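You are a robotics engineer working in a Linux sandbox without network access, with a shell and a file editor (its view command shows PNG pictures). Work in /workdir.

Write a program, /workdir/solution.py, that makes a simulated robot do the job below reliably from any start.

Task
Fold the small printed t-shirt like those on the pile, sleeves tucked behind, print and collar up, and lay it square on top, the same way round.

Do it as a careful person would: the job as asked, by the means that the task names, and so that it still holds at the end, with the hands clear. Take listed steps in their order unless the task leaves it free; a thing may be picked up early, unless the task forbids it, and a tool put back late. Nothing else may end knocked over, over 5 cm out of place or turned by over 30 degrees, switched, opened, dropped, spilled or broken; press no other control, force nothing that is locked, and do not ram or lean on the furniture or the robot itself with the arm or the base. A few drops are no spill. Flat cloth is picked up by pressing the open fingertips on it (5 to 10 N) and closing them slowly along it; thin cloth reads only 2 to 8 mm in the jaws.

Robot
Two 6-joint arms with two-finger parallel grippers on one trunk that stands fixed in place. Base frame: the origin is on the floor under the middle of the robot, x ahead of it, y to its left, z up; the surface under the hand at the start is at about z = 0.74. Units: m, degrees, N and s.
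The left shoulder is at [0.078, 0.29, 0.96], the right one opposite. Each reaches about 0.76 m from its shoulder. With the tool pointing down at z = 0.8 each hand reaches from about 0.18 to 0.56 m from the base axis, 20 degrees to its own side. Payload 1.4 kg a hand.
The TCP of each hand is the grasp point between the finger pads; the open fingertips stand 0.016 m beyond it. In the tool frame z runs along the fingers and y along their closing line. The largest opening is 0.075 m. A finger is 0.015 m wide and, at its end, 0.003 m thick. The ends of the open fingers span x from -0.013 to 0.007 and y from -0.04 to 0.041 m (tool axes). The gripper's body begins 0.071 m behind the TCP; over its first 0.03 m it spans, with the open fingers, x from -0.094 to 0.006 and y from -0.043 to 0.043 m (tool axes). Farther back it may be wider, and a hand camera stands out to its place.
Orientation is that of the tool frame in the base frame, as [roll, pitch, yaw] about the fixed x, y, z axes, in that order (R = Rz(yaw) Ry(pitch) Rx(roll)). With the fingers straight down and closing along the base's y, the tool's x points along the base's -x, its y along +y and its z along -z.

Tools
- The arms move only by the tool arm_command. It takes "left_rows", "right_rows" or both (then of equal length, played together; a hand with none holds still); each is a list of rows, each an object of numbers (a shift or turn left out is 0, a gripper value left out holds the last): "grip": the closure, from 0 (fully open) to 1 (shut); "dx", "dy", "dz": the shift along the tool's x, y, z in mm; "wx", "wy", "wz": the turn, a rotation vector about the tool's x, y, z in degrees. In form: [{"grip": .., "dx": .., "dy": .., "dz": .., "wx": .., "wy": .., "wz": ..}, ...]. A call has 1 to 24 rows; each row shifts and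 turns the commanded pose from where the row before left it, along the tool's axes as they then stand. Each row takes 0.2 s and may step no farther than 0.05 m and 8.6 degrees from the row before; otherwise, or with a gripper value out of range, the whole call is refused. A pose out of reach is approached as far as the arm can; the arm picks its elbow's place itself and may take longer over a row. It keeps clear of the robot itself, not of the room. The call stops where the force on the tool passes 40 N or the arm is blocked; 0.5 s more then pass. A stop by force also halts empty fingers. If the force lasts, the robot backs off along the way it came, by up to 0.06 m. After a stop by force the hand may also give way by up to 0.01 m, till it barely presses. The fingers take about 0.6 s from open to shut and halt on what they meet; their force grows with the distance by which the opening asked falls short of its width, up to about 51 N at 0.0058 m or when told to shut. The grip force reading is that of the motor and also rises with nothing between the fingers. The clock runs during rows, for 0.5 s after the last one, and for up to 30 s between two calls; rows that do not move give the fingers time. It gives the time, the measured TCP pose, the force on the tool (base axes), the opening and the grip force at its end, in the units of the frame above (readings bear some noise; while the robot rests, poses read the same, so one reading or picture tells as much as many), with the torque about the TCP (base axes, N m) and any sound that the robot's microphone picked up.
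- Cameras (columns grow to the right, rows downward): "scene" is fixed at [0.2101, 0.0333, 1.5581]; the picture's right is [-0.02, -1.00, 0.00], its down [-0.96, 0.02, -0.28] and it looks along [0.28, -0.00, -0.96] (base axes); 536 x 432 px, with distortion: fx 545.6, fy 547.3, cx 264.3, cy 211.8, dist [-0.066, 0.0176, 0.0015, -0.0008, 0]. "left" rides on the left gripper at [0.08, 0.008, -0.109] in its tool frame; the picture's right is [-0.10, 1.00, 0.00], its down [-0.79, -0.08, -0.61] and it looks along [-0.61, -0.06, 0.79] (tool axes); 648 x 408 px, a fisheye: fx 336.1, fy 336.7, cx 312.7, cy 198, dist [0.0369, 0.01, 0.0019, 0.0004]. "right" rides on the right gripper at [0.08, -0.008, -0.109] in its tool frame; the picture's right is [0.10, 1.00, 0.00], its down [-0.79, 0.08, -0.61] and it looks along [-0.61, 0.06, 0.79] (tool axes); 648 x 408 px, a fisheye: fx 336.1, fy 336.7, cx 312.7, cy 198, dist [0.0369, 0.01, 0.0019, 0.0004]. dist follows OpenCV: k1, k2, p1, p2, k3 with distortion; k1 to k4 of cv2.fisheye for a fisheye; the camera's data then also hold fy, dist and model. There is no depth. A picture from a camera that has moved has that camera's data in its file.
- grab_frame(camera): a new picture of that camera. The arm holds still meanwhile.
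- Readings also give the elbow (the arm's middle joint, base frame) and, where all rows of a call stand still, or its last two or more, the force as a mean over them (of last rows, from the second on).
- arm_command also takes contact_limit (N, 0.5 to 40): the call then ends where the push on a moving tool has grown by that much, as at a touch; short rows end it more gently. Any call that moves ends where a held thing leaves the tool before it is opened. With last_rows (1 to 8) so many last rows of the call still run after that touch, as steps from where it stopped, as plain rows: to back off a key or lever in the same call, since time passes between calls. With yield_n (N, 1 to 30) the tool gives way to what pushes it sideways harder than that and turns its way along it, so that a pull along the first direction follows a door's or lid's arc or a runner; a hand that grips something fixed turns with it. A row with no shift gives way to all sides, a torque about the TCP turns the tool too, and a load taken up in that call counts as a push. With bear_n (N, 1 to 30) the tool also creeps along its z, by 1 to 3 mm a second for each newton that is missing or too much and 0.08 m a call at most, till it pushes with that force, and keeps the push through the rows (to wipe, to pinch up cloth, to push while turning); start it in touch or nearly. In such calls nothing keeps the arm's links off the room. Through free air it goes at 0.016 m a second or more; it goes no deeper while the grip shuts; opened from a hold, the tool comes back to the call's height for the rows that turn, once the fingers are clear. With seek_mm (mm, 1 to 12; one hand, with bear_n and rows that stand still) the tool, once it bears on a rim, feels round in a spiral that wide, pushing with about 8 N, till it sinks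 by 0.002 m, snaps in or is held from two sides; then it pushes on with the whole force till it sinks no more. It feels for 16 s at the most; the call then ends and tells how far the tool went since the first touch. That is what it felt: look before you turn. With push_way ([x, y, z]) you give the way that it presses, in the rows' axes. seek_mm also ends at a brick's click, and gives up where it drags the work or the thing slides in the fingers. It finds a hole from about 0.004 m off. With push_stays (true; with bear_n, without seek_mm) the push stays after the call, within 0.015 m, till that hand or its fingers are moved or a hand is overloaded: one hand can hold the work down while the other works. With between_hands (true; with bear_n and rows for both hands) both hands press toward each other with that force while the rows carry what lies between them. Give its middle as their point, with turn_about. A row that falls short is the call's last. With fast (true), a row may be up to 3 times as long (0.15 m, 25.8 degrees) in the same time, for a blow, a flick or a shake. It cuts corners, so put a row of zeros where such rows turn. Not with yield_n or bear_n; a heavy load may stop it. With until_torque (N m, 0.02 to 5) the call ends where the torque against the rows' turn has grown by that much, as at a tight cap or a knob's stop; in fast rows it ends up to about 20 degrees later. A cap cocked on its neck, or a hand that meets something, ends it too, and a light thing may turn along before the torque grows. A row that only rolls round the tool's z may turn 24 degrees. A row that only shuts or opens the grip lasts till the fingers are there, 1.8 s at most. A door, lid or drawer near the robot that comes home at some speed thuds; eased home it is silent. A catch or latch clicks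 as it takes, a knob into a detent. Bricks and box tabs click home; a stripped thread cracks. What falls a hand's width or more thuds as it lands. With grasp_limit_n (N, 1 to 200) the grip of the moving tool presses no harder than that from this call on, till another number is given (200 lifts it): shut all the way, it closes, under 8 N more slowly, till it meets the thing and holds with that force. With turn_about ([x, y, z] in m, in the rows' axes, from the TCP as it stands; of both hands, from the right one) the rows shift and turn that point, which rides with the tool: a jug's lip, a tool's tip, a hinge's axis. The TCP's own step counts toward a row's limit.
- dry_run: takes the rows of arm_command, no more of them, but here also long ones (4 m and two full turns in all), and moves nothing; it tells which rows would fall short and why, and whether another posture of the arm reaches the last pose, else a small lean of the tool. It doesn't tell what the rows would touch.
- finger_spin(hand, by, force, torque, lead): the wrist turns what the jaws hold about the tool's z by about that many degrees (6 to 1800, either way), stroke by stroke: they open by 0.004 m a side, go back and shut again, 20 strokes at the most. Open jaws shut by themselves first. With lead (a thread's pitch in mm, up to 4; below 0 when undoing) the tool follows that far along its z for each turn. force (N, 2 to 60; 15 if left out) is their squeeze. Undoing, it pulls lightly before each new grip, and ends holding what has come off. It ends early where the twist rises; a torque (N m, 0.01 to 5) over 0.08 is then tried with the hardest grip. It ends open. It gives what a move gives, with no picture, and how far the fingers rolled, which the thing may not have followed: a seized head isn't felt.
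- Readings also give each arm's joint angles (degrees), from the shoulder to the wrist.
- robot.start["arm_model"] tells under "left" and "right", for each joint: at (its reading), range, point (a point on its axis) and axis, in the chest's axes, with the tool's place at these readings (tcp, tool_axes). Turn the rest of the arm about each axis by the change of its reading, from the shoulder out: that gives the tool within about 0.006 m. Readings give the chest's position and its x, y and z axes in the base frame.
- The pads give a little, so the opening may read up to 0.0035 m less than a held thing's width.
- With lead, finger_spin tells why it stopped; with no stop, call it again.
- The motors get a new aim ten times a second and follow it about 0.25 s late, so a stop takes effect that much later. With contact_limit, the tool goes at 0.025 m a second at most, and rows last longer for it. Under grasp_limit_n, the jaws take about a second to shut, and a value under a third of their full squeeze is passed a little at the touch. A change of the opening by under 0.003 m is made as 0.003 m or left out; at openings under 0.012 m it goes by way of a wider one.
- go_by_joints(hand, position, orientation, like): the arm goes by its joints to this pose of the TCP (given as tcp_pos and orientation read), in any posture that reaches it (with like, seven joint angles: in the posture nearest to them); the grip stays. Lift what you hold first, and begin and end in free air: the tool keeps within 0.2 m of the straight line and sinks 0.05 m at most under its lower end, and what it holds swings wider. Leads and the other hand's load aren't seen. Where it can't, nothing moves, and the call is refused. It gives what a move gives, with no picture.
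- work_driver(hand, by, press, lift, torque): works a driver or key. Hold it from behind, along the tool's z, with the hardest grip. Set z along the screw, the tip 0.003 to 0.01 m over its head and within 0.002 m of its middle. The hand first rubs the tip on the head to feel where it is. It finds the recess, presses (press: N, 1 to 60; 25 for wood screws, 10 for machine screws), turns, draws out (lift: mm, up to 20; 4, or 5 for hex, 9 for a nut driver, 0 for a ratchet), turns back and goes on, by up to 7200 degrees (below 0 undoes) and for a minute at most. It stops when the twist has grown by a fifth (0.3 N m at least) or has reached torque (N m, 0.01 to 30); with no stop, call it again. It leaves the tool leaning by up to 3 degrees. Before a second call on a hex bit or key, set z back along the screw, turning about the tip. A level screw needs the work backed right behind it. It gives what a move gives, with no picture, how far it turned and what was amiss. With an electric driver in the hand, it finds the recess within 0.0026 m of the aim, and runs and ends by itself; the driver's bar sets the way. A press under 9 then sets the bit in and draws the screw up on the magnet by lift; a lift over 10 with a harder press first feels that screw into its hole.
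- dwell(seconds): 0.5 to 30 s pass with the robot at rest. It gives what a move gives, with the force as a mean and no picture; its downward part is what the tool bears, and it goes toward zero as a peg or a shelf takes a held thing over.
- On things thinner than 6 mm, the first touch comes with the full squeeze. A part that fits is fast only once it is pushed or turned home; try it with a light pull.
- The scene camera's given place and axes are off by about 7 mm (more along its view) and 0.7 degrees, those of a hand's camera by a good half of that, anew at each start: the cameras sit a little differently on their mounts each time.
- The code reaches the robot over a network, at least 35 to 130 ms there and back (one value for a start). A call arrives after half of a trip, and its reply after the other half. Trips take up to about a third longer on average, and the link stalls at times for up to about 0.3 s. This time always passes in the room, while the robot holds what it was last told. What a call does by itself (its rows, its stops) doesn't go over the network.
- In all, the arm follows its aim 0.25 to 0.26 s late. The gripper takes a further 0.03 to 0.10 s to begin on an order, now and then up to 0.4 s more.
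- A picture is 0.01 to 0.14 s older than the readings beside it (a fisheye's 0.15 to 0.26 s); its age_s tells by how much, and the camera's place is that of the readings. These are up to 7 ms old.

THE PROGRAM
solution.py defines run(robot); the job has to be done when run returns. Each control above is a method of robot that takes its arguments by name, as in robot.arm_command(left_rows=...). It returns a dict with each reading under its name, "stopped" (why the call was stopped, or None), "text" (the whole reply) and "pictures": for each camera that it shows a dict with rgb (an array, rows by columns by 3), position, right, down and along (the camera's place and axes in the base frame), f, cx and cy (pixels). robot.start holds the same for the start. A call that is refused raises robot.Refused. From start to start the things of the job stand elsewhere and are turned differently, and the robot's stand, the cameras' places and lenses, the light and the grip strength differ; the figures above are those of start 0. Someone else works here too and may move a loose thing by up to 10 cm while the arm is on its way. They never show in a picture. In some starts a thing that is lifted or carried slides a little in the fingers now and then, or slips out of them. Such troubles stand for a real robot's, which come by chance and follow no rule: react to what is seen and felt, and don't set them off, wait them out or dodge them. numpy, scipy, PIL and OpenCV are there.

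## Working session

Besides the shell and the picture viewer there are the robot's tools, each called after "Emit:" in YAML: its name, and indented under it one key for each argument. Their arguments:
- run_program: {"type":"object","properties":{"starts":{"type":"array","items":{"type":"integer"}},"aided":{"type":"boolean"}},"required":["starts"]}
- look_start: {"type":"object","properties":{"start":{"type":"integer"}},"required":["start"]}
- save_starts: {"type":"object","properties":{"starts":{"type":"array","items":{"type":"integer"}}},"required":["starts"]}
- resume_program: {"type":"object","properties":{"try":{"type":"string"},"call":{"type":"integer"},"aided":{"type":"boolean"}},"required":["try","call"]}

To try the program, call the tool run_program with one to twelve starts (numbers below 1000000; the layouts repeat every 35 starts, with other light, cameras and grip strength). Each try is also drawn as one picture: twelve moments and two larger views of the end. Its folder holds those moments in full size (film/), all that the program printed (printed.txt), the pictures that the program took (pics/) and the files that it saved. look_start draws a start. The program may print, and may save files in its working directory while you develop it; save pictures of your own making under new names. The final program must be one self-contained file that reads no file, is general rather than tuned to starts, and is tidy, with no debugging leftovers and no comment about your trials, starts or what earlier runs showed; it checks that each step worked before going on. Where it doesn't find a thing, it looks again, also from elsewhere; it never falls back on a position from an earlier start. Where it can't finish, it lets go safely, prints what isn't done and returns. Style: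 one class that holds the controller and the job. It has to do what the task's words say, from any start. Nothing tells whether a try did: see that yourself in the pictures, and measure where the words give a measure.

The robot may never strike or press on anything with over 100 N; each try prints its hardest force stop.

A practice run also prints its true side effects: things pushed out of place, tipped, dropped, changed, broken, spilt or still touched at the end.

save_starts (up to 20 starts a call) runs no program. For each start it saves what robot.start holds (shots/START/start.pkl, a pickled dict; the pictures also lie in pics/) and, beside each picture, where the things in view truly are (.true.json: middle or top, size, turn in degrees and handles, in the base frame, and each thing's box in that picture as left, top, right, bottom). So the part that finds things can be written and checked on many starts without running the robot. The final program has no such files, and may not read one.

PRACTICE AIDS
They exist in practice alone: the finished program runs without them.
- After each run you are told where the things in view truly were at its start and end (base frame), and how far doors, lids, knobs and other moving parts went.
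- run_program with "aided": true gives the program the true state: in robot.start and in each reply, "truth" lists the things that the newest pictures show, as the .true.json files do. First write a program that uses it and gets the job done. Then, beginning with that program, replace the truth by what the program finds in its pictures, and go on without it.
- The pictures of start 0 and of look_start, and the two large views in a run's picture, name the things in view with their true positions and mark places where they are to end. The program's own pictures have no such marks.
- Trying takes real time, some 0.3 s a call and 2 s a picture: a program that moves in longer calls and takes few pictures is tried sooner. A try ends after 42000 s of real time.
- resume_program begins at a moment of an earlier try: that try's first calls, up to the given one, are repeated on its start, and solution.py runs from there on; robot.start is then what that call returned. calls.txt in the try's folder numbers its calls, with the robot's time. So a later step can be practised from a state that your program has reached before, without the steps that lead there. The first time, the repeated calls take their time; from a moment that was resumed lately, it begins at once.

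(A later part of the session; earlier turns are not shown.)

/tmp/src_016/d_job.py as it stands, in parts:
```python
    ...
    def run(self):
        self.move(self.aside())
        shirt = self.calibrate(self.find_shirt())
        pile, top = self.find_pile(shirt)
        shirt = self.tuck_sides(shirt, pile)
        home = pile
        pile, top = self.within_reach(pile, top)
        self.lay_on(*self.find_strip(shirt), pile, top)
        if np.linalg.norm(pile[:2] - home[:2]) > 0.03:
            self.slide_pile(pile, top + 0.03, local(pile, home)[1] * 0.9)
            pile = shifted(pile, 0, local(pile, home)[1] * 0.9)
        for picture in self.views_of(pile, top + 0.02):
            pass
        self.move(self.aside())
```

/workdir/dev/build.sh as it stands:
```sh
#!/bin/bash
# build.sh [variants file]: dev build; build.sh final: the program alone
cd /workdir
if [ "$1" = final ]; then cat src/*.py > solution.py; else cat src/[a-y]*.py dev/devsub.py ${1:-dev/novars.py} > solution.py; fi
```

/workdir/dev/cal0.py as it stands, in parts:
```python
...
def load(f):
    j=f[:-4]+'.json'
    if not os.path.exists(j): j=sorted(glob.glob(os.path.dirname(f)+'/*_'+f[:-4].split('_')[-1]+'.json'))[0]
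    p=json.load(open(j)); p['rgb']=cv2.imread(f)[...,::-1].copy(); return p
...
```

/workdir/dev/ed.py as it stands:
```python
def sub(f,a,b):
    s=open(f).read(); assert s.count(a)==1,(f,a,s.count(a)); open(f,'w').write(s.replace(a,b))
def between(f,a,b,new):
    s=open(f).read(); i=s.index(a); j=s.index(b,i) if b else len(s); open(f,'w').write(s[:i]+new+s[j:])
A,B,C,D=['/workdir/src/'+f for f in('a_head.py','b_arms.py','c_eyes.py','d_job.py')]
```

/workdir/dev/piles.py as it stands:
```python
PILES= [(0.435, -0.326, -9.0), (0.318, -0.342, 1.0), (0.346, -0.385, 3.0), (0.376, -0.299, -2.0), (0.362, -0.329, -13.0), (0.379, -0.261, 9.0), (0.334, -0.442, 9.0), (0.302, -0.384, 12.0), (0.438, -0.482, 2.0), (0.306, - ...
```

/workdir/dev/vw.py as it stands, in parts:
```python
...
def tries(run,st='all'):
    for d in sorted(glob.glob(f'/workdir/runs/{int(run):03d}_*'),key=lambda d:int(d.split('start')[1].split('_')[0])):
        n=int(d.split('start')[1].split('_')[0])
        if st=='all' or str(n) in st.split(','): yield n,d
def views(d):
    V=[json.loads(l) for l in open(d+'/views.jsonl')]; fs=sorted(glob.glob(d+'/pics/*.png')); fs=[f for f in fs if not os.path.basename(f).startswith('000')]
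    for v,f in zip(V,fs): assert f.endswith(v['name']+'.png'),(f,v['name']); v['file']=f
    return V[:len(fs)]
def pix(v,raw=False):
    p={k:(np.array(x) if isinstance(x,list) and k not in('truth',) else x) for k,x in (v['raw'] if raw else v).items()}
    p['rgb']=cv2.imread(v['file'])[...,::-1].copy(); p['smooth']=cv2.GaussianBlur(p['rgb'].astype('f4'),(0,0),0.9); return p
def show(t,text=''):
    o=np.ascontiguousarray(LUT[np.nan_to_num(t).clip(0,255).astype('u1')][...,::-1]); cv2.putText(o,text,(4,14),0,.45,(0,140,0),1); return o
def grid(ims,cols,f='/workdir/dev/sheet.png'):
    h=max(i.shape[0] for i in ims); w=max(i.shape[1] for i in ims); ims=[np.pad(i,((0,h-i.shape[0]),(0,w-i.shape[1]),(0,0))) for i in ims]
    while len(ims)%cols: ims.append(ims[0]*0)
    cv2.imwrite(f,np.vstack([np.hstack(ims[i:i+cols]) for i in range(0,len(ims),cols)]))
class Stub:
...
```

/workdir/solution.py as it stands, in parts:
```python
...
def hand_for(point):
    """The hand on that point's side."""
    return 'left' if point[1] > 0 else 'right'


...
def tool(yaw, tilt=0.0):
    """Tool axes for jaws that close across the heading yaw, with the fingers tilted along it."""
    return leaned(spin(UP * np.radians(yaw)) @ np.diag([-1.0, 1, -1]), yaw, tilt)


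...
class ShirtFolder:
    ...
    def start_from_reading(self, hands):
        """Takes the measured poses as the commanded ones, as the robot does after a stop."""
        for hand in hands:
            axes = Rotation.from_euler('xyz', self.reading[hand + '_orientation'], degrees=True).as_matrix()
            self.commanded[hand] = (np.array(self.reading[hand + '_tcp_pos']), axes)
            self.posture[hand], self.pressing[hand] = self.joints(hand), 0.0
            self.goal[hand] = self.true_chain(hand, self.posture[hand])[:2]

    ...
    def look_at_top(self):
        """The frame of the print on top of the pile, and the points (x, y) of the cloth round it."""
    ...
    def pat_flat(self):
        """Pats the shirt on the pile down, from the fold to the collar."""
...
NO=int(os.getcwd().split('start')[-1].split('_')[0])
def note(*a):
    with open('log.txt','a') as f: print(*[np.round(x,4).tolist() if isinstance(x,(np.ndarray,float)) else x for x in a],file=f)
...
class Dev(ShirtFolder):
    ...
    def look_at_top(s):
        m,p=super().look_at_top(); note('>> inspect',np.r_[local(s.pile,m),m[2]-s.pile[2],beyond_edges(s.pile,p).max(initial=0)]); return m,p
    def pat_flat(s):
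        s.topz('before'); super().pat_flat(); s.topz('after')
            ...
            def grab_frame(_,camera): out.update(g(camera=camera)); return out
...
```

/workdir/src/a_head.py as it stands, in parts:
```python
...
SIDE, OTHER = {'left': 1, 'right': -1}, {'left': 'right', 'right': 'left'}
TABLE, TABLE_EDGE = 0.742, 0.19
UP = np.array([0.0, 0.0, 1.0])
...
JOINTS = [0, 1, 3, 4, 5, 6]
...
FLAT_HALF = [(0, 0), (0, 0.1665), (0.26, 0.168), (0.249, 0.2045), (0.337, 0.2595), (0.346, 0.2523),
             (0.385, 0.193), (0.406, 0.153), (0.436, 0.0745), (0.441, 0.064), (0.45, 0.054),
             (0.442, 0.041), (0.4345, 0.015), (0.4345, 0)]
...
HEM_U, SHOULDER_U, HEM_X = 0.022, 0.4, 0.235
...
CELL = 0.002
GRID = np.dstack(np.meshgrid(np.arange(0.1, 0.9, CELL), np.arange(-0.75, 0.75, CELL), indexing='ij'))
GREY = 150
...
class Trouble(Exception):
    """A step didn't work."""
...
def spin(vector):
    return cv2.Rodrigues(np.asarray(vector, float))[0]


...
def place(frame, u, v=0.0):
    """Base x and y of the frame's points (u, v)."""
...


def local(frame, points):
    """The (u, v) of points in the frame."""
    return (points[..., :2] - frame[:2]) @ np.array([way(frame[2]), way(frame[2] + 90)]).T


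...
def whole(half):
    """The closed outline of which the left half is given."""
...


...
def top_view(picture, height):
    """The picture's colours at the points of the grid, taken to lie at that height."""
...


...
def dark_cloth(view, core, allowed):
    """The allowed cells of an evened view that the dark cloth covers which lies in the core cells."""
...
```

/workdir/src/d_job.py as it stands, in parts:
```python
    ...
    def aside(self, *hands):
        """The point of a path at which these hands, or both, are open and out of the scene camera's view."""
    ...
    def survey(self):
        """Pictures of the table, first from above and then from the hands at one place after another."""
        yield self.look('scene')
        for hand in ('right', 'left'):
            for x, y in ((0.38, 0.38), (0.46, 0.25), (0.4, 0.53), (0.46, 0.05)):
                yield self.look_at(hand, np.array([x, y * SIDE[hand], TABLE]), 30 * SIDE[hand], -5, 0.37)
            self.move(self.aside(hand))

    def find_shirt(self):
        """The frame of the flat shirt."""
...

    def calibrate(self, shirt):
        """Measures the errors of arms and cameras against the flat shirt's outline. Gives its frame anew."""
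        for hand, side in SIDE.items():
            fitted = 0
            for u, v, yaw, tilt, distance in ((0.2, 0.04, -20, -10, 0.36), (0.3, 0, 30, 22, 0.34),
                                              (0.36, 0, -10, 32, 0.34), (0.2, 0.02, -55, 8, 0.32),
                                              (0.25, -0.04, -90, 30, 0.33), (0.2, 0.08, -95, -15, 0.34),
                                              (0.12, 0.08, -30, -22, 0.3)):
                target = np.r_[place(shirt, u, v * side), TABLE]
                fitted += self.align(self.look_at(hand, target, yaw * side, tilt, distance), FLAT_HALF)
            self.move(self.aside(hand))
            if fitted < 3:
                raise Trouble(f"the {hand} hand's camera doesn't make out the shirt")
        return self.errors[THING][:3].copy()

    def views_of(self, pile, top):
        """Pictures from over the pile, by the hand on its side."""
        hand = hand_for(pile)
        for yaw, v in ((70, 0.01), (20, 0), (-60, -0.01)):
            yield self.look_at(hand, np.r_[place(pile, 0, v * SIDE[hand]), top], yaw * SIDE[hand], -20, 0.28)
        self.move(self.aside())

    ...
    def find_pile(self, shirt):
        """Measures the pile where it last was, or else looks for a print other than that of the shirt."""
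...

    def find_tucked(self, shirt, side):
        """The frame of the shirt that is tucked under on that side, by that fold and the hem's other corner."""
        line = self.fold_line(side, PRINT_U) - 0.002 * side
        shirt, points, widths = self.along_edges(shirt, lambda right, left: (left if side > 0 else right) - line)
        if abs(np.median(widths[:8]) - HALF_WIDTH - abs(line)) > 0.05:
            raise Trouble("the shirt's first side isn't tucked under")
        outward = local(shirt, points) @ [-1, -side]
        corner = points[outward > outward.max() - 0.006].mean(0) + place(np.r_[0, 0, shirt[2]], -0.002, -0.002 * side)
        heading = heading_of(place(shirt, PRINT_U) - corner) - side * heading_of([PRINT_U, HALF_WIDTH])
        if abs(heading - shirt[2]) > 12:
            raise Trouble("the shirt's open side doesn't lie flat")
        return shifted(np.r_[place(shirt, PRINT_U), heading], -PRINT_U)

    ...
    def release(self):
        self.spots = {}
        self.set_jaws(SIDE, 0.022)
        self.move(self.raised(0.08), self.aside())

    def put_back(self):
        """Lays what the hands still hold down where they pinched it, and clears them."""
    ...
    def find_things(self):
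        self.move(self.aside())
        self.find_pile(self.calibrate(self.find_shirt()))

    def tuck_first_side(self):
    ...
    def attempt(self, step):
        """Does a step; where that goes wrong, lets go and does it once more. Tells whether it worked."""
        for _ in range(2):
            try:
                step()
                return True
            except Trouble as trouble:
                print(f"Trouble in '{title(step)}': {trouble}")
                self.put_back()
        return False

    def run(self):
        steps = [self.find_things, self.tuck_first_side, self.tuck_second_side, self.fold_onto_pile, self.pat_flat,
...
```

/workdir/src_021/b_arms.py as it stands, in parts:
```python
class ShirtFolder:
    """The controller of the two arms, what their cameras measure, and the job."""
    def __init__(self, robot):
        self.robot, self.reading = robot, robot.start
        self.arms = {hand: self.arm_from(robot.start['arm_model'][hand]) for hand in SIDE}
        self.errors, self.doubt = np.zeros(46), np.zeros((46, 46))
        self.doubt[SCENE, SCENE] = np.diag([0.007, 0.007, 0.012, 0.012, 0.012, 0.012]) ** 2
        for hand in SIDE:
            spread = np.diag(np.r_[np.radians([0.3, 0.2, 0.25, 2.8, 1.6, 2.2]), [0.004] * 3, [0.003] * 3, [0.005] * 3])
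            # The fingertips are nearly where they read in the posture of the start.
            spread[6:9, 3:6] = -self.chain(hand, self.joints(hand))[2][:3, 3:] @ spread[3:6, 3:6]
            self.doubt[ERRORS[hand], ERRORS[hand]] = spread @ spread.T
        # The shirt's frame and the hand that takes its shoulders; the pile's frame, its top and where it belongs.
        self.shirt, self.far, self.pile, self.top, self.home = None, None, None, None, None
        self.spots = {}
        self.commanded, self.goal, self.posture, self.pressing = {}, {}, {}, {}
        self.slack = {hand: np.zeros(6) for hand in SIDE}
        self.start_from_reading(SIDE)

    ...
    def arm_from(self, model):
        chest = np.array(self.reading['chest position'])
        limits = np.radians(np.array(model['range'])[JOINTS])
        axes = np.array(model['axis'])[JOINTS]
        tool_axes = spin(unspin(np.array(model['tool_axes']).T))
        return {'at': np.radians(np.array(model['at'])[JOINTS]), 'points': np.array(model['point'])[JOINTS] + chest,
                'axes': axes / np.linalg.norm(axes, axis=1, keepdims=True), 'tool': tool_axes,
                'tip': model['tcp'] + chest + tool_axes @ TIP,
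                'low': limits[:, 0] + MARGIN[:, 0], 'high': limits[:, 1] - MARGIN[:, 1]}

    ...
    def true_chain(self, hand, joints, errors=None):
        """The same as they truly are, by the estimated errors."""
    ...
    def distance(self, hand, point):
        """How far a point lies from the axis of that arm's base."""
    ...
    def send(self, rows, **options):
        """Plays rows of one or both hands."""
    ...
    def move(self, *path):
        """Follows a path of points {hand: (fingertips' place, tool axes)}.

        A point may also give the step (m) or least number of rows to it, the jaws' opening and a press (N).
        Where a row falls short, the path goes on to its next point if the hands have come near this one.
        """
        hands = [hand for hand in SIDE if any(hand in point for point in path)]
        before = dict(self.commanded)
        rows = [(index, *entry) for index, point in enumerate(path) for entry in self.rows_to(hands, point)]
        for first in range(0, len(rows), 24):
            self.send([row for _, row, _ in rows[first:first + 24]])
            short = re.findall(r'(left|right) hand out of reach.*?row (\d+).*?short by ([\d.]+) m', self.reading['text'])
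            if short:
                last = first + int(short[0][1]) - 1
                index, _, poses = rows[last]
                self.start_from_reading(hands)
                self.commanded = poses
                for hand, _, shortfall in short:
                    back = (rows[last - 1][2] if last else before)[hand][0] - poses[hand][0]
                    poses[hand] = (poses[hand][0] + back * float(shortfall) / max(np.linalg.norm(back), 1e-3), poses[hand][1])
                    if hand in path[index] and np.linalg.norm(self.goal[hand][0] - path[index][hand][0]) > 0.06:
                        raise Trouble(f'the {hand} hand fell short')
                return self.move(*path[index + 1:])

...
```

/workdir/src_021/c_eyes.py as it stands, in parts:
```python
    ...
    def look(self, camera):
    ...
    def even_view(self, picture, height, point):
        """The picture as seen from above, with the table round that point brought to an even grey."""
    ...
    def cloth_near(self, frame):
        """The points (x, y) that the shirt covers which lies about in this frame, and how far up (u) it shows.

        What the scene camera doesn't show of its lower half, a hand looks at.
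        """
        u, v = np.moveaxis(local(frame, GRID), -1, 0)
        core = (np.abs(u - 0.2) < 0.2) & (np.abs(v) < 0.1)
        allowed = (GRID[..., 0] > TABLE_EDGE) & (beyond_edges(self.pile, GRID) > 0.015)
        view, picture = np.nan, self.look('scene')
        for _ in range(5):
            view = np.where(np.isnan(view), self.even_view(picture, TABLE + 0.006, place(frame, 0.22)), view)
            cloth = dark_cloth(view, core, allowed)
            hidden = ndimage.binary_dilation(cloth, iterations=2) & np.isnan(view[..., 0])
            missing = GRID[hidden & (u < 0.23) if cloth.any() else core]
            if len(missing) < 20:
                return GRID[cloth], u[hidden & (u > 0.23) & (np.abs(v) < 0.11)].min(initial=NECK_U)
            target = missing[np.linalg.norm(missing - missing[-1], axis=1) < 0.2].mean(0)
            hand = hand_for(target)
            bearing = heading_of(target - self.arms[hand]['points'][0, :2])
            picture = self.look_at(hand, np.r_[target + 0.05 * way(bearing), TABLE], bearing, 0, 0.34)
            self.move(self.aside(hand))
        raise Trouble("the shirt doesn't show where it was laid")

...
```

View /workdir/dev/sheet.png

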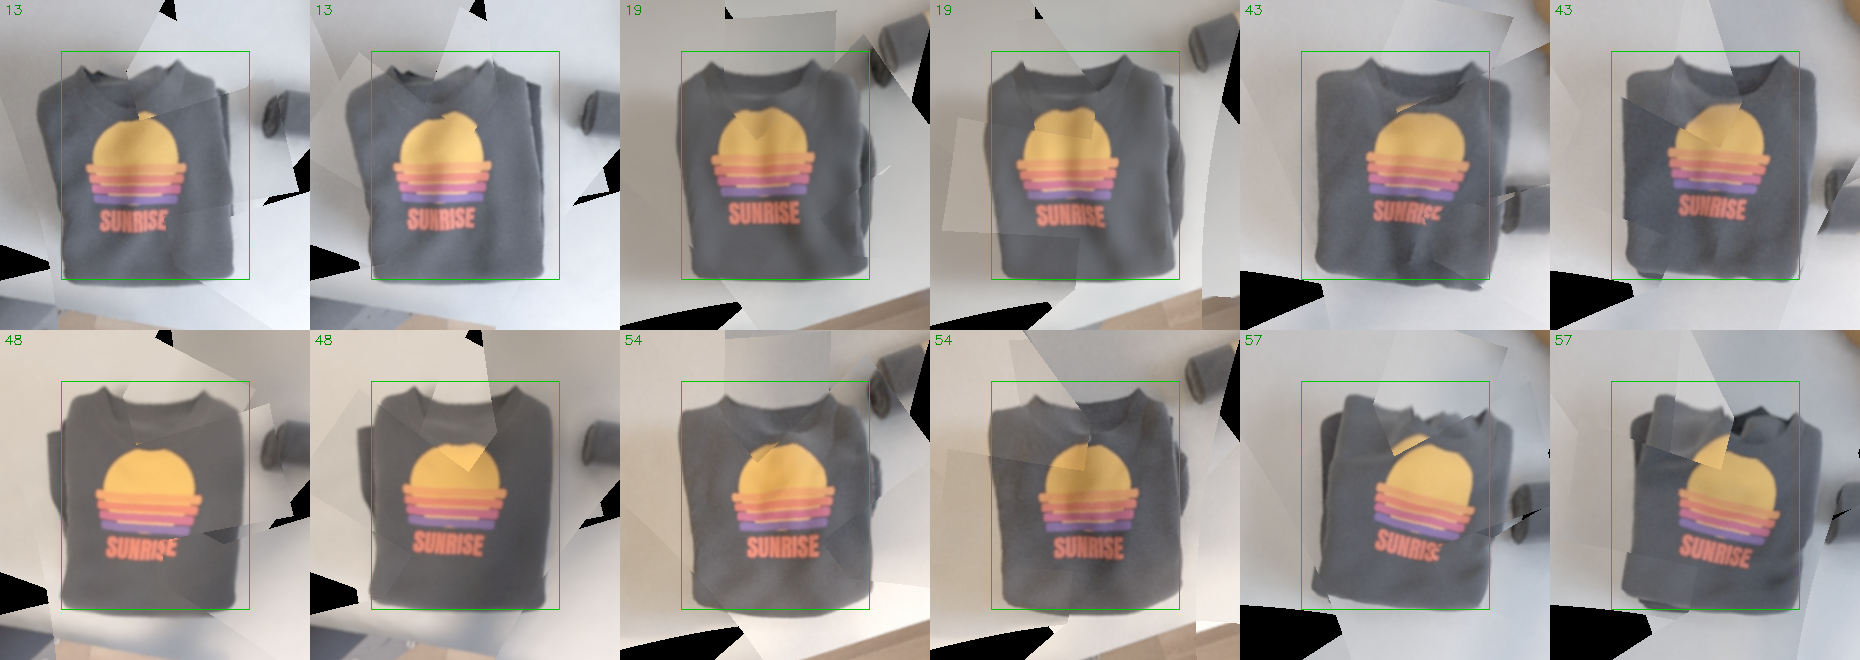

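```bash
cd /workdir && cat > dev/t15.py <<'E'
exec(open('/workdir/dev/vw.py').read())
rows=[];names=[]
for run in sys.argv[1:]:
  for n,d in tries(run,'all'):
    V=views(d); R=[json.loads(l) for l in open(d+'/rec.jsonl')]
    T=[t for v in V[::-1] for t in v['truth'] if t['name'].startswith('small')]; t=T[0]
    P=[p for v in V[::-1] for p in v['truth'] if p['name'].startswith('folded') and p['centre'][2]>0.785]
    if t['centre'][2]<0.79 or not P: continue
    F=np.r_[P[0]['centre'][:2],P[0]['yaw']+90]; L=lambda p:1000*local(F,np.array(p))
    log=open(d+'/log.txt').read().split('\n')
    k=max(i for i,l in enumerate(log) if l.startswith('lay_on'))
    pile=np.array(eval([l for l in log[:k] if l.startswith('>> find_pile')][-1][13:].rsplit(' ',1)[0]))
    strip=np.array(eval([l for l in log[:k] if l.startswith('>> find_strip')][-1][14:].split(']')[0]+']'))
    sv=[v for v in V if v['tag']=='cloth_near' and v['name']=='scene'][-1]; st=[t for t in sv['truth'] if t['name'].startswith('small')][0]
    n0=1000*local(strip,np.array(st['neck']))
    s=ShirtFolder(Stub(n)); s.errors=np.array([v for v in V if v['tag']=='cloth_near'][-1]['errors'])
    lay=[r for r in R if r['tag']=='lay_on']; r=max(lay[::-1],key=lambda r:local(pile,np.array(r['right']['g']))[0]*(r['right']['g'][2]>1.0)-(r['right']['g'][2]<1))
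    f={}
    for h in SIDE:
        tip,ax,_=s.true_chain(h,np.radians(np.array(r[h]['q'])[JOINTS])); A=spin(-UP*np.radians(pile[2]))@ax
        f[h]=np.r_[1000*local(pile,tip),1000*tip[2],np.degrees(np.arctan2(-SIDE[h]*A[1,2],-A[2,2])),np.degrees(np.arcsin(A[2,1]))*np.sign(A[0,1]),np.degrees(np.arctan(A[1,1]/A[0,1]))]
    l,rr=f['left'],f['right']; C=L(t['corners']); sh=sorted(C[np.argsort(C[:,0])[2:],1]); 
    x=[n0[1],(l[1]+rr[1])/2,l[2]-rr[2],l[0]-rr[0],l[3],rr[3],l[4],rr[4],l[5],rr[5],l[1]-rr[1],s.distance('left',place(pile,0.124,0.049))*1000]
    y=[L(t['neck'])[1],1000*(t['neck'][2]-0.802),sh[1]-sh[0],(sh[0]+sh[1])/2,L(t['neck'])[0]]
    rows.append(x+y); print(run,'%3d'%n,*['%4d'%round(a) for a in x],' =>',*['%4d'%round(a) for a in y])
print('       neck0 midv  dz   du  tiltL tiltR pitL pitR yawL yawR  gap reach => neckv neckz shw shmid necku')
A=np.array(rows); np.save('/workdir/dev/reg.npy',A)
E
python3 dev/t15.py 18 19 21 22
```

```text
18   0   -2   -3    4   -1   89   55    9   11   20  -15   94  733  =>  -12   12  177    6  100
18   8   -1    2    1    0   83   52    4   19    9  -24   91  740  =>  -11    2  189  -17   92
18   9    4   -1    8    0   71   44    0   14    0  -20   97  653  =>    5    2  181   17   89
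18  10   -2    0   10    4   84   46    4   16   11  -21   98  732  =>   11    3  183    6   99
18  11  -10    1    6   -1   82   44    3   19    8  -22   97  729  =>   -9    2  183    6   85
18  13    8    2   12   -2   76   43    2   24    2  -20   97  700  =>    6    2  207   22   86
18  15    2    0    7   -4   86   43    5   23   10  -19   97  743  =>   -2    2  165   14   87
18  19    1   -2    5    1   87   54    8    8   16  -12   91  733  =>    5   18  161   17   87
18  20   -1    1   -3   -3   90   55    7   16   19  -20   93  743  =>   13    2  197    4   94
18  21   -9    1    8   -5   76   41    2   21    2  -21   94  702  =>  -10   14  184   10   92
18  23    8    0    3   -4   85   49    5   18   11  -22   94  742  =>    8    2  219    3   96
19   1    6    2    7   -9   76   44    2   19    3  -23   97  707  =>  -19    2  191   -8  102
19   3    6    0    4   -3   80   50    3   15    6  -19   93  706  =>   -2    2  198   12   99
19   4  -10   -1    4   -3   91   51    8   13   21  -18   94  746  =>  -12    4  166   17  116
19   6   -8    4    9   -5   79   33    1   25    3  -27   92  727  =>  -22    2  196   -1   98
19  14   -1    3    0   -2   85   47    4   22   10  -25   96  736  =>    8    2  200   -1  108
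19  24   -4    2   11   -8   83   45    4   19    7  -24   90  742  =>  -27    2  202    4   87
19  25   -4    2    6   -2   89   46    5   18   14  -22   89  733  =>   16    6  189   12  102
19  26   -3    6    6   -7   80   40    3   24    4  -20  109  725  =>   10    2  192   21   94
19  29  -14   -1    8   -8   88   46    6   15   14  -19   95  732  =>   11    3  176   19  103
19  32  -10    3   11    0   74   42    1   25    2  -18   97  687  =>  -15    3  183    9   94
19  34    0    2   11   -1   73   43    1   25    1  -18   95  678  =>   -8    2  200    5  102
21   6    8    3   15   -9   79   33    1   25    2  -27   95  727  =>  -15    2  201   -6   96
21   7    8    4    1   -9   70   32   -1   23    0  -25   95  696  =>   15    3  181   15   97
21   8  -25    2   12   -3   85   52    4   19    9  -24   88  738  =>  -28    2  211   -6  100
21  16   14    2    6   -1   89   51    7   15   15  -19   88  733  =>   10    2  166   22   81
21  17    8    4    4   -1   86   49    4   19   10  -24   93  737  =>    1    2  212   10   95
21  19   11   -2    6   -2   88   54    8    8   18  -11   90  738  =>    6   13  168   18   99
21  22    9   -1   -7   -9   90   62    8   20   18  -21   92  731  =>  -25    9  166   -7   84
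21  24   15   -1    3   -8   82   44    4   19    7  -25   91  743  =>   -8    2  183   -3   95
21  27   17    3    7   -2   79   49    2   19    4  -24   93  718  =>  -12    2  191  -10  102
21  30    4    4   10   -5   85   38    2   30    6  -24   97  744  =>  -13    2  196   -4  103
21  31    4    0   13   -3   87   50    6   16   11  -22   90  735  =>  -14    2  181    9   88
21  57    7   -1   -3   -8   90   62    9   19   18  -21   89  733  =>   -8   14  175   10   96
22  13   20    1    6   -1   76   31    1   23    2  -16   97  701  =>   17    2  181   22   94
22  19   14   -2    7    1   89   43    8   11   19  -10   94  739  =>   17    2  178   16  103
22  43   -2    1   15    3   85   52    5   19   10  -24   91  743  =>  -21    2  197  -10  100
22  48   13    3    7   -4   76   43    2   20    2  -24   92  701  =>   -5    2  165   -9  101
22  54   10   -2   10    4   90   54    9    8   20  -12   93  742  =>    0    2  177   10   99
22  57    9   -8   14   -9   90   60    9   18   18  -20   98  732  =>  -37   12  171  -25   83
       neck0 midv  dz   du  tiltL tiltR pitL pitR yawL yawR  gap reach => neckv neckz shw shmid necku
```

```bash
cd /workdir && cat > dev/t16.py <<'E'
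import numpy as np,itertools
A=np.load('dev/reg.npy'); N='neck0 midv dz du tiltL tiltR pitL pitR yawL yawR gap reach'.split(); X=A[:,:12]
for k,t in enumerate('neckv neckz shw shmid necku'.split()):
    y=A[:,12+k]; res=[]
    for m in (1,2,3,4):
        best=[]
        for c in itertools.combinations(range(12),m):
            M=np.c_[np.ones(len(y)),X[:,c]-X[:,c].mean(0)]; H=M@np.linalg.pinv(M); e=(y-H@y)/(1-np.diag(H)); b=np.linalg.pinv(M)@y
            best.append((np.sqrt(np.mean(e**2)),[f'{N[i]}:{v:.2f}' for i,v in zip(c,b[1:])]))
        res.append(min(best))
    print(t,'mean %.1f sd %.1f'%(y.mean(),y.std())); [print('   %.1f'%r[0],*r[1]) for r in res]
print(dict(zip(N,zip(X.mean(0).round(1).tolist(),X.std(0).round(1).tolist()))))
E
python3 dev/t16.py
```

```text
neckv mean -4.4 sd 13.8
   13.3 yawR:1.25
   12.3 midv:2.75 yawR:2.21
   11.1 dz:-1.34 tiltR:-1.01 yawR:1.71
   10.5 dz:-1.53 du:1.18 tiltR:-1.04 yawR:1.24
neckz mean 4.2 sd 4.3
   3.8 midv:-0.89
   3.8 midv:-0.89 dz:-0.18
   3.8 du:-0.24 pitL:1.24 reach:-0.10
   3.8 midv:-0.29 du:-0.38 tiltR:0.17 yawR:0.37
shw mean 186.0 sd 14.4
   13.0 midv:2.79
   12.4 tiltL:2.44 pitL:-6.85
   12.1 tiltR:0.93 pitL:-6.19 reach:0.42
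   12.1 dz:0.41 tiltR:1.01 pitL:-6.21 reach:0.42
shmid mean 5.7 sd 11.5
   10.0 yawR:1.50
   8.9 midv:2.38 yawR:2.33
   9.0 midv:1.71 tiltR:-0.35 yawR:2.28
   8.8 midv:1.47 dz:-0.39 tiltR:-0.48 yawR:2.24
necku mean 95.7 sd 7.3
   7.5 midv:0.57
   7.2 pitL:-5.15 yawL:2.25
   7.2 tiltR:-0.20 pitL:-4.54 yawL:2.16
   7.3 midv:0.51 tiltR:-0.18 pitL:-3.78 yawL:1.96
{'neck0': (2.6, 9.3), 'midv': (0.9, 2.6), 'dz': (6.6, 4.8), 'du': (-3.2, 3.7), 'tiltL': (83.0, 5.9), 'tiltR': (46.8, 7.5), 'pitL': (4.4, 2.8), 'pitR': (18.5, 5.0), 'yawL': (9.6, 6.6), 'yawR': (-20.5, 4.2), 'gap': (93.9, 3.6), 'reach': (725.0, 20.8)}
```

Emit:
save_starts:
  starts: [400,401,402,403,404,405,406,407,408,409,410,411,412,413,414,415,416,417,418,419]

```text
shots/400: start.pkl, pics/000_scene.true.json, pics/000_right.true.json, pics/000_left.true.json
shots/401: start.pkl, pics/000_scene.true.json, pics/000_right.true.json, pics/000_left.true.json
shots/402: start.pkl, pics/000_scene.true.json, pics/000_right.true.json, pics/000_left.true.json
shots/403: start.pkl, pics/000_scene.true.json, pics/000_right.true.json, pics/000_left.true.json
shots/404: start.pkl, pics/000_scene.true.json, pics/000_right.true.json, pics/000_left.true.json
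shots/405: start.pkl, pics/000_scene.true.json, pics/000_right.true.json, pics/000_left.true.json
shots/406: start.pkl, pics/000_scene.true.json, pics/000_right.true.json, pics/000_left.true.json
shots/407: start.pkl, pics/000_scene.true.json, pics/000_right.true.json, pics/000_left.true.json
shots/408: start.pkl, pics/000_scene.true.json, pics/000_right.true.json, pics/000_left.true.json
shots/409: start.pkl, pics/000_scene.true.json, pics/000_right.true.json, pics/000_left.true.json
shots/410: start.pkl, pics/000_scene.true.json, pics/000_right.true.json, pics/000_left.true.json
shots/411: start.pkl, pics/000_scene.true.json, pics/000_right.true.json, pics/000_left.true.json
shots/412: start.pkl, pics/000_scene.true.json, pics/000_right.true.json, pics/000_left.true.json
shots/413: start.pkl, pics/000_scene.true.json, pics/000_right.true.json, pics/000_left.true.json
shots/414: start.pkl, pics/000_scene.true.json, pics/000_right.true.json, pics/000_left.true.json
shots/415: start.pkl, pics/000_scene.true.json, pics/000_right.true.json, pics/000_left.true.json
shots/416: start.pkl, pics/000_scene.true.json, pics/000_right.true.json, pics/000_left.true.json
shots/417: start.pkl, pics/000_scene.true.json, pics/000_right.true.json, pics/000_left.true.json
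shots/418: start.pkl, pics/000_scene.true.json, pics/000_right.true.json, pics/000_left.true.json
shots/419: start.pkl, pics/000_scene.true.json, pics/000_right.true.json, pics/000_left.true.json
```

Emit:
save_starts:
  starts: [420,421,422,423,424,425,426,427,428,429,430,431,432,433,434,435,436,437,438,439]

```text
shots/420: start.pkl, pics/000_scene.true.json, pics/000_right.true.json, pics/000_left.true.json
shots/421: start.pkl, pics/000_scene.true.json, pics/000_right.true.json, pics/000_left.true.json
shots/422: start.pkl, pics/000_scene.true.json, pics/000_right.true.json, pics/000_left.true.json
shots/423: start.pkl, pics/000_scene.true.json, pics/000_right.true.json, pics/000_left.true.json
shots/424: start.pkl, pics/000_scene.true.json, pics/000_right.true.json, pics/000_left.true.json
shots/425: start.pkl, pics/000_scene.true.json, pics/000_right.true.json, pics/000_left.true.json
shots/426: start.pkl, pics/000_scene.true.json, pics/000_right.true.json, pics/000_left.true.json
shots/427: start.pkl, pics/000_scene.true.json, pics/000_right.true.json, pics/000_left.true.json
shots/428: start.pkl, pics/000_scene.true.json, pics/000_right.true.json, pics/000_left.true.json
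shots/429: start.pkl, pics/000_scene.true.json, pics/000_right.true.json, pics/000_left.true.json
shots/430: start.pkl, pics/000_scene.true.json, pics/000_right.true.json, pics/000_left.true.json
shots/431: start.pkl, pics/000_scene.true.json, pics/000_right.true.json, pics/000_left.true.json
shots/432: start.pkl, pics/000_scene.true.json, pics/000_right.true.json, pics/000_left.true.json
shots/433: start.pkl, pics/000_scene.true.json, pics/000_right.true.json, pics/000_left.true.json
shots/434: start.pkl, pics/000_scene.true.json, pics/000_right.true.json, pics/000_left.true.json
shots/435: start.pkl, pics/000_scene.true.json, pics/000_right.true.json, pics/000_left.true.json
shots/436: start.pkl, pics/000_scene.true.json, pics/000_right.true.json, pics/000_left.true.json
shots/437: start.pkl, pics/000_scene.true.json, pics/000_right.true.json, pics/000_left.true.json
shots/438: start.pkl, pics/000_scene.true.json, pics/000_right.true.json, pics/000_left.true.json
shots/439: start.pkl, pics/000_scene.true.json, pics/000_right.true.json, pics/000_left.true.json
```

```bash
cd /workdir && cat > dev/t17.py <<'E'
exec(open('/workdir/dev/vw.py').read())
ims=[]
for n in sorted(int(os.path.basename(d)) for d in glob.glob('/workdir/shots/*')):
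    p=dict(pickle.load(open(f'/workdir/shots/{n}/start.pkl','rb'))['pictures']['scene'])
    p.update({k:np.array(p[k],float) for k in('position','right','down','along')}); p['smooth']=p['rgb'].astype('f4')
    if p['position'][0]<0.12:
        o=show(top_view(p,0.745)[::-1,::-1][50:,150:650],'%d %.2f %.2f %.2f'%(n,*p['position'])); y=int((0.9-0.19)/CELL-50); cv2.line(o,(0,y),(600,y),(0,200,0),1); ims.append(cv2.resize(o,None,fx=0.7,fy=0.7,interpolation=cv2.INTER_AREA))
print(len(ims),len(glob.glob('/workdir/shots/*'))); grid(ims[:25],5)
E
python3 dev/t17.py
```

```text
6 75
```

View /workdir/dev/sheet.png

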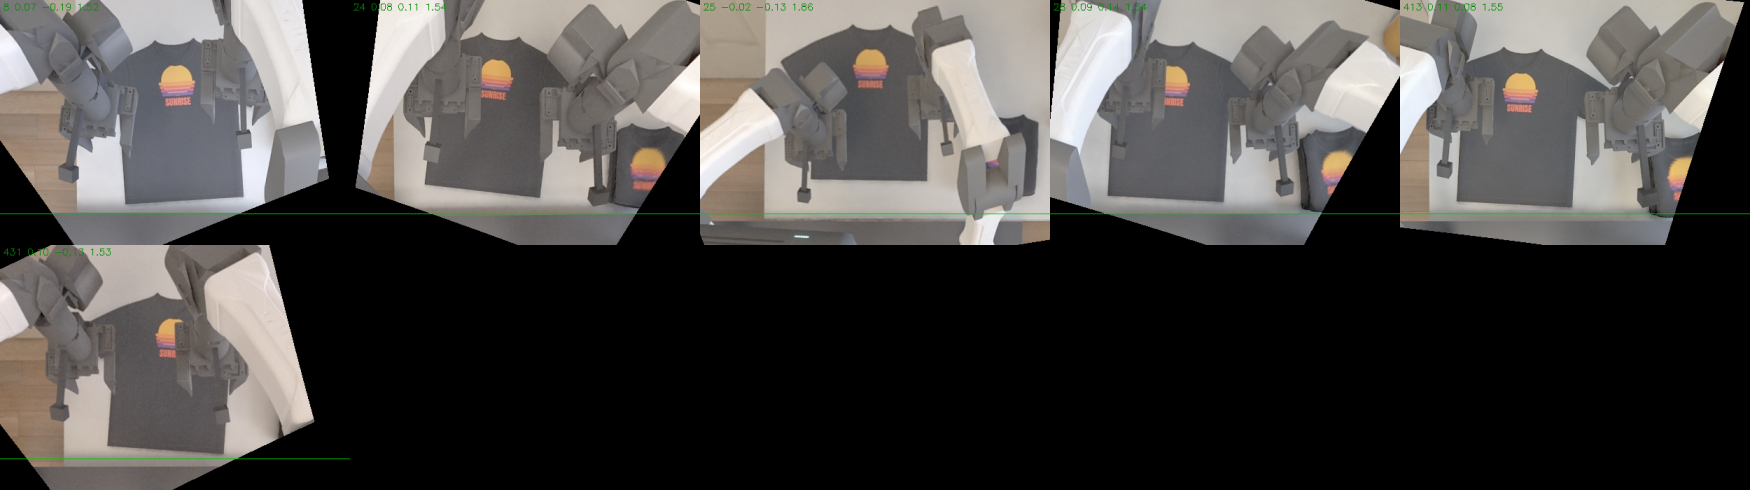

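```bash
cd /workdir && python3 - <<'E'
exec(open('dev/ed.py').read())
sub(B,"""        self.spots = {}
""","""        # Where the hands have pinched the cloth, and the cells of the grid that the scene camera isn't trusted for.
        self.spots, self.blind = {}, np.zeros(GRID.shape[:2], bool)
""")
sub(B,"""        for first in range(0, len(rows), 24):
            self.send([row for _, row, _ in rows[first:first + 24]])
""","""        for call in np.array_split(range(len(rows)), -(-len(rows) // (14 if self.spots else 24))) if rows else ():
            self.send([rows[k][1] for k in call])
""")
sub(B,"last = first + int(short[0][1]) - 1","last = call[0] + int(short[0][1]) - 1")
sub(C,"""        view, picture = np.nan, self.look('scene')
        for _ in range(5):
            view = np.where(np.isnan(view), self.even_view(picture, TABLE + 0.006, place(frame, 0.22)), view)
            cloth = dark_cloth(view, core, allowed)
            hidden = ndimage.binary_dilation(cloth, iterations=2) & np.isnan(view[..., 0])
""","""        view = self.even_view(self.look('scene'), TABLE + 0.006, place(frame, 0.22))
        view[self.blind] = np.nan
        for _ in range(5):
            cloth = dark_cloth(view, core, allowed)
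            hidden = ndimage.binary_dilation(cloth, iterations=2) & np.isnan(view[..., 0]) & allowed
""")
sub(C,"""            self.move(self.aside(hand))
        raise Trouble("the shirt doesn't show""","""            view = np.where(np.isnan(view), self.even_view(picture, TABLE + 0.006, place(frame, 0.22)), view)
            self.move(self.aside(hand))
        raise Trouble("the shirt doesn't show""")
sub(D,'''    def views_of(self, pile, top):''','''    def find_blind_cells(self, shirt):
        """Notes what is dark in the scene camera's view besides the flat shirt, so that it isn't taken for cloth."""
        light = self.even_view(self.look('scene'), TABLE + 0.006, place(shirt, 0.22)).max(-1)
        corners = (place(shirt, *whole(FLAT_HALF).T) - GRID[0, 0]) / CELL
        flat = cv2.fillPoly(np.zeros(light.shape, 'u1'), [np.int32(corners[:, ::-1].round())], 1)
        self.blind = ndimage.binary_dilation((light < GREY / 2) & ~ndimage.binary_dilation(flat, iterations=5), iterations=2)

    def views_of(self, pile, top):''')
sub(D,"""        self.find_pile(self.calibrate(self.find_shirt()))
""","""        shirt = self.calibrate(self.find_shirt())
        self.find_blind_cells(shirt)
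        self.find_pile(shirt)
""")
sub(D,"""                self.put_back()
        return False""","""                self.put_back()
                # The hands take the second look at the table's near edge.
                self.blind |= GRID[..., 0] < HEM_X + 0.03
        return False""")
E
cat > dev/t18.py <<'E'
exec(open('/workdir/dev/vw.py').read())
ims=[]
for run in sys.argv[1:]:
 for n,d in tries(run,'all'):
    V=views(d); log=open(d+'/log.txt').read().split('\n')
    s=ShirtFolder(Stub(n)); get=lambda k:[np.array(eval(l[l.index('['):l.index(']')+1])) for l in log if l.startswith('>> '+k)]
    S=[v for v in V if v['name']=='scene' and v['tag']=='survey']
    s.errors=np.array(S[-1]['errors']); s.pile=get('find_pile')[0]
    s.look=lambda c:pix(S[1],True); s.find_blind_cells(get('calibrate')[0])
    C=[v for v in V if v['name']=='scene' and v['tag']=='cloth_near']
    s.look=lambda c:pix(C[0],True)
    class Need(Exception): pass
    def la(*a): raise Need(np.round(a[1],2))
    s.look_at=la; fr=get('find_tucked')[0]; side=int(np.sign(fr[2])); out=[]
    for blind in (s.blind,s.blind&False):
        s.blind=blind
        try: out.append(s.find_tucked(np.array([0.235,0.02*-side,20*side]),side))
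        except (Need,Trouble) as e: out.append(repr(e))
    print(run,n,fr,*out)
E
python3 dev/t18.py 21 22; grep -l resume dev/*.py; ls runs | grep -v '^[0-9]*_start[0-9]*$' | head; grep -n -B2 -A3 release runs/022_start57/log.txt | tail -32 | cut -c1-60; tail -75 runs/022_start57/calls.txt | head -24 | cut -c1-120
```

```text
21 6 [  0.225  -0.036 -18.62 ] [  0.225  -0.037 -18.753] [  0.225  -0.037 -18.753]
21 7 [  0.22   -0.033 -17.42 ] Need(array([ 0.22, -0.03,  0.74])) [  0.22   -0.033 -17.525]
21 8 [ 0.223 -0.002 19.201] [ 0.222  0.001 20.93 ] [ 0.222  0.001 20.93 ]
21 16 [  0.222  -0.02  -19.277] [  0.222  -0.02  -19.488] [  0.222  -0.02  -19.488]
21 17 [  0.221   0.002 -18.192] Need(array([ 0.23, -0.01,  0.74])) [  0.221   0.002 -18.276]
21 19 [  0.221  -0.017 -17.051] [  0.221  -0.017 -17.185] [  0.221  -0.017 -17.185]
21 22 [  0.222   0.051 -15.224] [  0.222   0.05  -15.206] [  0.222   0.05  -15.206]
21 24 [  0.23    0.018 -20.615] Need(array([ 0.22, -0.  ,  0.74])) [  0.23    0.018 -20.732]
21 27 [  0.225   0.01  -18.866] Need(array([ 0.22, -0.  ,  0.74])) [  0.225   0.01  -18.968]
21 30 [  0.217  -0.014 -14.694] [  0.217  -0.014 -14.768] [  0.217  -0.014 -14.768]
21 31 [  0.229   0.006 -20.468] [  0.228   0.006 -20.554] [  0.228   0.006 -20.554]
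21 57 [  0.225   0.049 -15.409] Need(array([ 0.22, -0.04,  0.74])) [  0.225   0.049 -15.521]
22 0 [  0.226   0.025 -19.43 ] Need(array([0.22, 0.01, 0.74])) [  0.226   0.025 -19.408]
22 8 [ 0.212  0.008 16.602] [ 0.212  0.008 16.591] [ 0.212  0.008 16.591]
22 13 [  0.227   0.003 -19.079] Need(array([ 0.22, -0.02,  0.74])) [  0.227   0.003 -19.09 ]
22 19 [  0.224  -0.015 -17.909] [  0.224  -0.015 -17.914] [  0.224  -0.015 -17.914]
22 22 [  0.218   0.036 -13.501] [  0.218   0.036 -13.344] [  0.218   0.036 -13.344]
22 26 [  0.219  -0.002 -18.927] Need(array([ 0.21, -0.02,  0.74])) [  0.219  -0.001 -18.927]
22 35 [  0.171   0.055 -25.346] Need(array([ 0.23, -0.01,  0.74])) [  0.171   0.055 -25.392]
22 43 [ 0.213 -0.001 17.794] Need(array([ 0.22, -0.  ,  0.74])) [ 0.213 -0.001 17.795]
22 48 [  0.222  -0.003 -17.504] Need(array([ 0.22, -0.  ,  0.74])) [  0.222  -0.004 -17.42 ]
22 54 [  0.225  -0.021 -17.489] [  0.225  -0.022 -17.453] [  0.225  -0.022 -17.453]
22 57 [  0.225   0.044 -15.277] Need(array([0.22, 0.04, 0.74])) [  0.225   0.044 -15.289]
22 61 [  0.221   0.002 -19.217] [  0.221   0.002 -19.212] [  0.221   0.002 -19.212]
--
76-tuck       t=117.2 r=1438 n9 | 0.236 -0.008 0.900 e(5 -5 
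77-tuck       t=120.3 r=1512 n12 | 0.273 0.123 0.757 e(7 -1 
78:release    t=121.8 r=1545 n1 | 0.274 0.124 0.755 e(7 -1 -
79:release    t=126.5 r=1585 n19 | 0.293 0.418 1.001 e(-7 -2
80->> find_strip [0.2413, 0.0666, -17.11] [178.0, 175.0, 172
81-look_at    t=129.9 r=1592 n12 | 0.292 0.419 1.002 e(-8 -1
82-   align True [0.4789, -0.3416, -2.2097, 0.7935]
--
112-lay_on     t=186.9 r=3484 n22 | 0.587 -0.205 1.080 e(-10
113-lay_on     t=190.9 r=3912 n16 | 0.388 -0.188 0.833 e(9 -
114:release    t=192.0 r=4017 n1 | 0.386 -0.186 0.831 e(7 -3
115:release    t=197.0 r=4195 n21 | 0.292 0.416 0.996 e(-8 -
116-TOP before 48 19
117-pat_flat   t=199.1 r=4205 n6 | 0.291 0.419 0.997 e(-9 -1
118-pat_flat   t=200.9 r=4212 n6 | 0.291 0.419 0.997 e(-9 -1
--
138->> inspect [-0.0044, -0.021, -21.3283, 0.0075]
139-SAY put_back attempt     step()     ~~~~^^   File "solut
140:release    t=250.4 r=4682 n1 | 0.292 0.420 0.999 e(-8 0 
141:release    t=252.8 r=4688 n8 | 0.289 0.418 0.998 e(-11 -
142-look_at    t=255.7 r=4696 n11 | 0.289 0.418 0.997 e(-11 
143-look_at    t=258.6 r=4705 n10 | 0.289 0.418 0.997 e(-11 
144-look_at    t=262.3 r=4717 n14 | 0.289 0.418 0.996 e(-11 
--
146->> inspect [-0.0015, -0.0195, -20.3736, 0.0059]
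147-SAY put_back attempt     step()     ~~~~^^   File "solut
148:release    t=267.8 r=4732 n1 | 0.288 0.418 0.996 e(-12 -
149:release    t=270.0 r=4739 n8 | 0.288 0.418 0.998 e(-12 -
150-look_at    t=273.0 r=4746 n11 | 0.288 0.418 0.998 e(-12 
151-look_at    t=275.9 r=4755 n10 | 0.288 0.418 0.998 e(-12 
152-look_at    t=279.6 r=4765 n14 | 0.288 0.418 0.997 e(-12 
86 156.0 s arm_command
87 156.1 s grab_frame
88 159.9 s arm_command
89 160.1 s grab_frame
90 163.5 s arm_command
91 163.7 s grab_frame
92 168.4 s arm_command
93 170.1 s arm_command
94 171.3 s arm_command
95 172.3 s arm_command
96 174.6 s arm_command
97 175.6 s arm_command
98 177.2 s arm_command
99 178.3 s arm_command
100 179.3 s arm_command
101 181.6 s arm_command
102 186.9 s arm_command
103 190.9 s arm_command
104 192.0 s arm_command
105 197.0 s arm_command
106 197.1 s grab_frame
107 199.1 s arm_command
108 200.9 s arm_command
109 202.2 s arm_command
```

```bash
cd /workdir && python3 - <<'E'
exec(open('dev/ed.py').read())
sub(D,"""        self.blind = ndimage.binary_dilation((light < GREY / 2) & ~ndimage.binary_dilation(flat, iterations=5), iterations=2)
""","""        bare = ~ndimage.binary_dilation(flat, iterations=5) & (GRID[..., 0] > TABLE_EDGE + 0.013)
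        self.blind = ndimage.binary_dilation(bare & (light < GREY / 2), iterations=2)
""")
E
python3 dev/t18.py 21 22 | grep Need
cat > dev/mkres.py <<'E'
# states after the lay-on of earlier tries, for resumed runs
exec(open('/workdir/dev/vw.py').read())
S={}
for a in sys.argv[1:]:
    run,n=a.split(':')
    for n,d in tries(run,n):
        V=views(d); log=open(d+'/log.txt').read().split('\n'); k=max(i for i,l in enumerate(log) if l.startswith('lay_on'))
        l=[l for l in log[:k] if l.startswith('>> find_pile')][-1][13:].rsplit(' ',1)
        t=[x for x in log[k:] if x.startswith('release')][1].split('t=')[1].split()[0]
        call=[c.split()[0] for c in open(d+'/calls.txt') if len(c.split())>1 and c.split()[1]==t][0]
        S[n]=dict(pile=eval(l[0]),top=float(l[1]),errors=np.round([v for v in V if v['tag']=='cloth_near'][-1]['errors'],6).tolist())
        print(os.path.basename(d),call,l)
m=Stub(0).start; print(m['arm_model']['left']['at'],Stub(5).start['arm_model']['left']['at'],m['chest position'],Stub(5).start['chest position'])
open('/workdir/dev/states.py','w').write('STATES='+repr(S)+'\nMODEL='+repr(json.loads(json.dumps(m['arm_model'],default=lambda a:a.tolist())))+'\n')
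E
python3 dev/mkres.py 22:57 21:8 21:22 19:24 18:23 18:13 18:19
```

```text
22 35 [  0.171   0.055 -25.346] Need(array([ 0.23, -0.05,  0.74])) [  0.171   0.055 -25.392]
022_start57 105 ['[0.471, -0.24, -2.6788]', '0.8033']
021_start8 97 ['[0.4231, -0.316, 4.399]', '0.8046']
021_start22 102 ['[0.4734, -0.2403, -1.5718]', '0.8077']
019_start24 79 ['[0.3014, -0.3828, -4.463]', '0.8038']
018_start23 85 ['[0.3345, -0.3561, -6.9797]', '0.8027']
018_start13 75 ['[0.3741, -0.328, 11.2639]', '0.8035']
018_start19 90 ['[0.4066, -0.2726, -14.1158]', '0.8038']
[28.85, 11.48, 0.0, 90.04, 78.22, 90.52, 28.08] [9.18, 4.06, 0.0, 101.55, 74.33, 89.75, 8.96] [0.0, 0.0001, 0.9597] [-0.0002, -0.0002, 0.96]
```

```bash
cd /workdir && cat > dev/res_head.py <<'E'
VARS={}
def truth(s,tag):
    T=s.robot.grab_frame(camera='right').get('truth',[]); S=[t for t in T if t['name'].startswith('small')]
    with open('views.jsonl','a') as f: print(json.dumps(dict(tag='topz',name='right',truth=[t for t in T if t['name'].startswith(('small','folded'))])),file=f)
    P=[p for p in T if p['name'].startswith('folded') and p['centre'][2]>0.785]
    if not S: return
    t=S[0]; F=np.r_[P[0]['centre'][:2],P[0]['yaw']+90] if P else s.pile; L=lambda p:np.round(1000*local(F,np.array(p))).astype(int).tolist()
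    m=f"{tag:8s} top {round(1000*(t['top_z']-0.802))} mid {L(t['centre'])} {round(1000*(t['centre'][2]-0.802))} neck {L(t['neck'])} {round(1000*(t['neck'][2]-0.802))} corners {sorted(L(t['corners']))} hem {L(t['own_corners'][:2])} pile {np.round(local(s.pile,F)*1000)}"
    note('TR',m); print(m)
def stroke(s,u,v,du,dv,yaw=0,opening=0.045,level=0.016,press=2):
    h=hand_for(s.pile)
    def at(u,v,height,**more): return dict({h:(np.r_[place(s.pile,u,v),s.top+height],tool(s.pile[2]+yaw))},**more)
    s.move(at(u,v,0.1,opening=opening),at(u,v,0.065),at(u,v,level+0.008,step=0.025),at(u,v,level,press=press,rows=2))
    s.move(at(u+du,v+dv,level,press=press,step=0.006),at(u+du,v+dv,level+0.008,rows=2),at(u+du,v+dv,0.1,step=0.03))
    truth(s,'stroke')
def restore(s):
    S=STATES[NO]; s.errors=np.array(S['errors']); s.pile=np.array(S['pile']); s.top=S['top']; s.start_from_reading(SIDE)
def run(robot):
    robot.start.setdefault('arm_model',MODEL)
    try:
        s=Dev(robot); restore(s); JOB(s)
    except Exception: note(traceback.format_exc()); print(traceback.format_exc()[-300:])
E
cat > dev/r1.py <<'E'
def JOB(s):
    m,p=s.look_at_top(); print('mark',np.round(local(s.pile,m)*1000),round(m[2]-s.pile[2])); truth(s,'laid')
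    v=local(s.pile,m)[1]; d=-np.sign(v)
    stroke(s,0.06,v+0.02*d,0.006,0.025*d)
    m,p=s.look_at_top(); print('mark',np.round(local(s.pile,m)*1000),round(m[2]-s.pile[2]))
    s.pat_flat(); truth(s,'patted')
    m,p=s.look_at_top(); print('mark',np.round(local(s.pile,m)*1000),round(m[2]-s.pile[2]))
E
cat > dev/rb.sh <<'E'
#!/bin/bash
cd /workdir; cat dev/states.py dev/res_head.py $1 > /tmp/resvars.py; dev/build.sh /tmp/resvars.py; python3 -m py_compile solution.py
E
chmod +x dev/rb.sh; dev/rb.sh dev/r1.py
```

```text
(no output)
```

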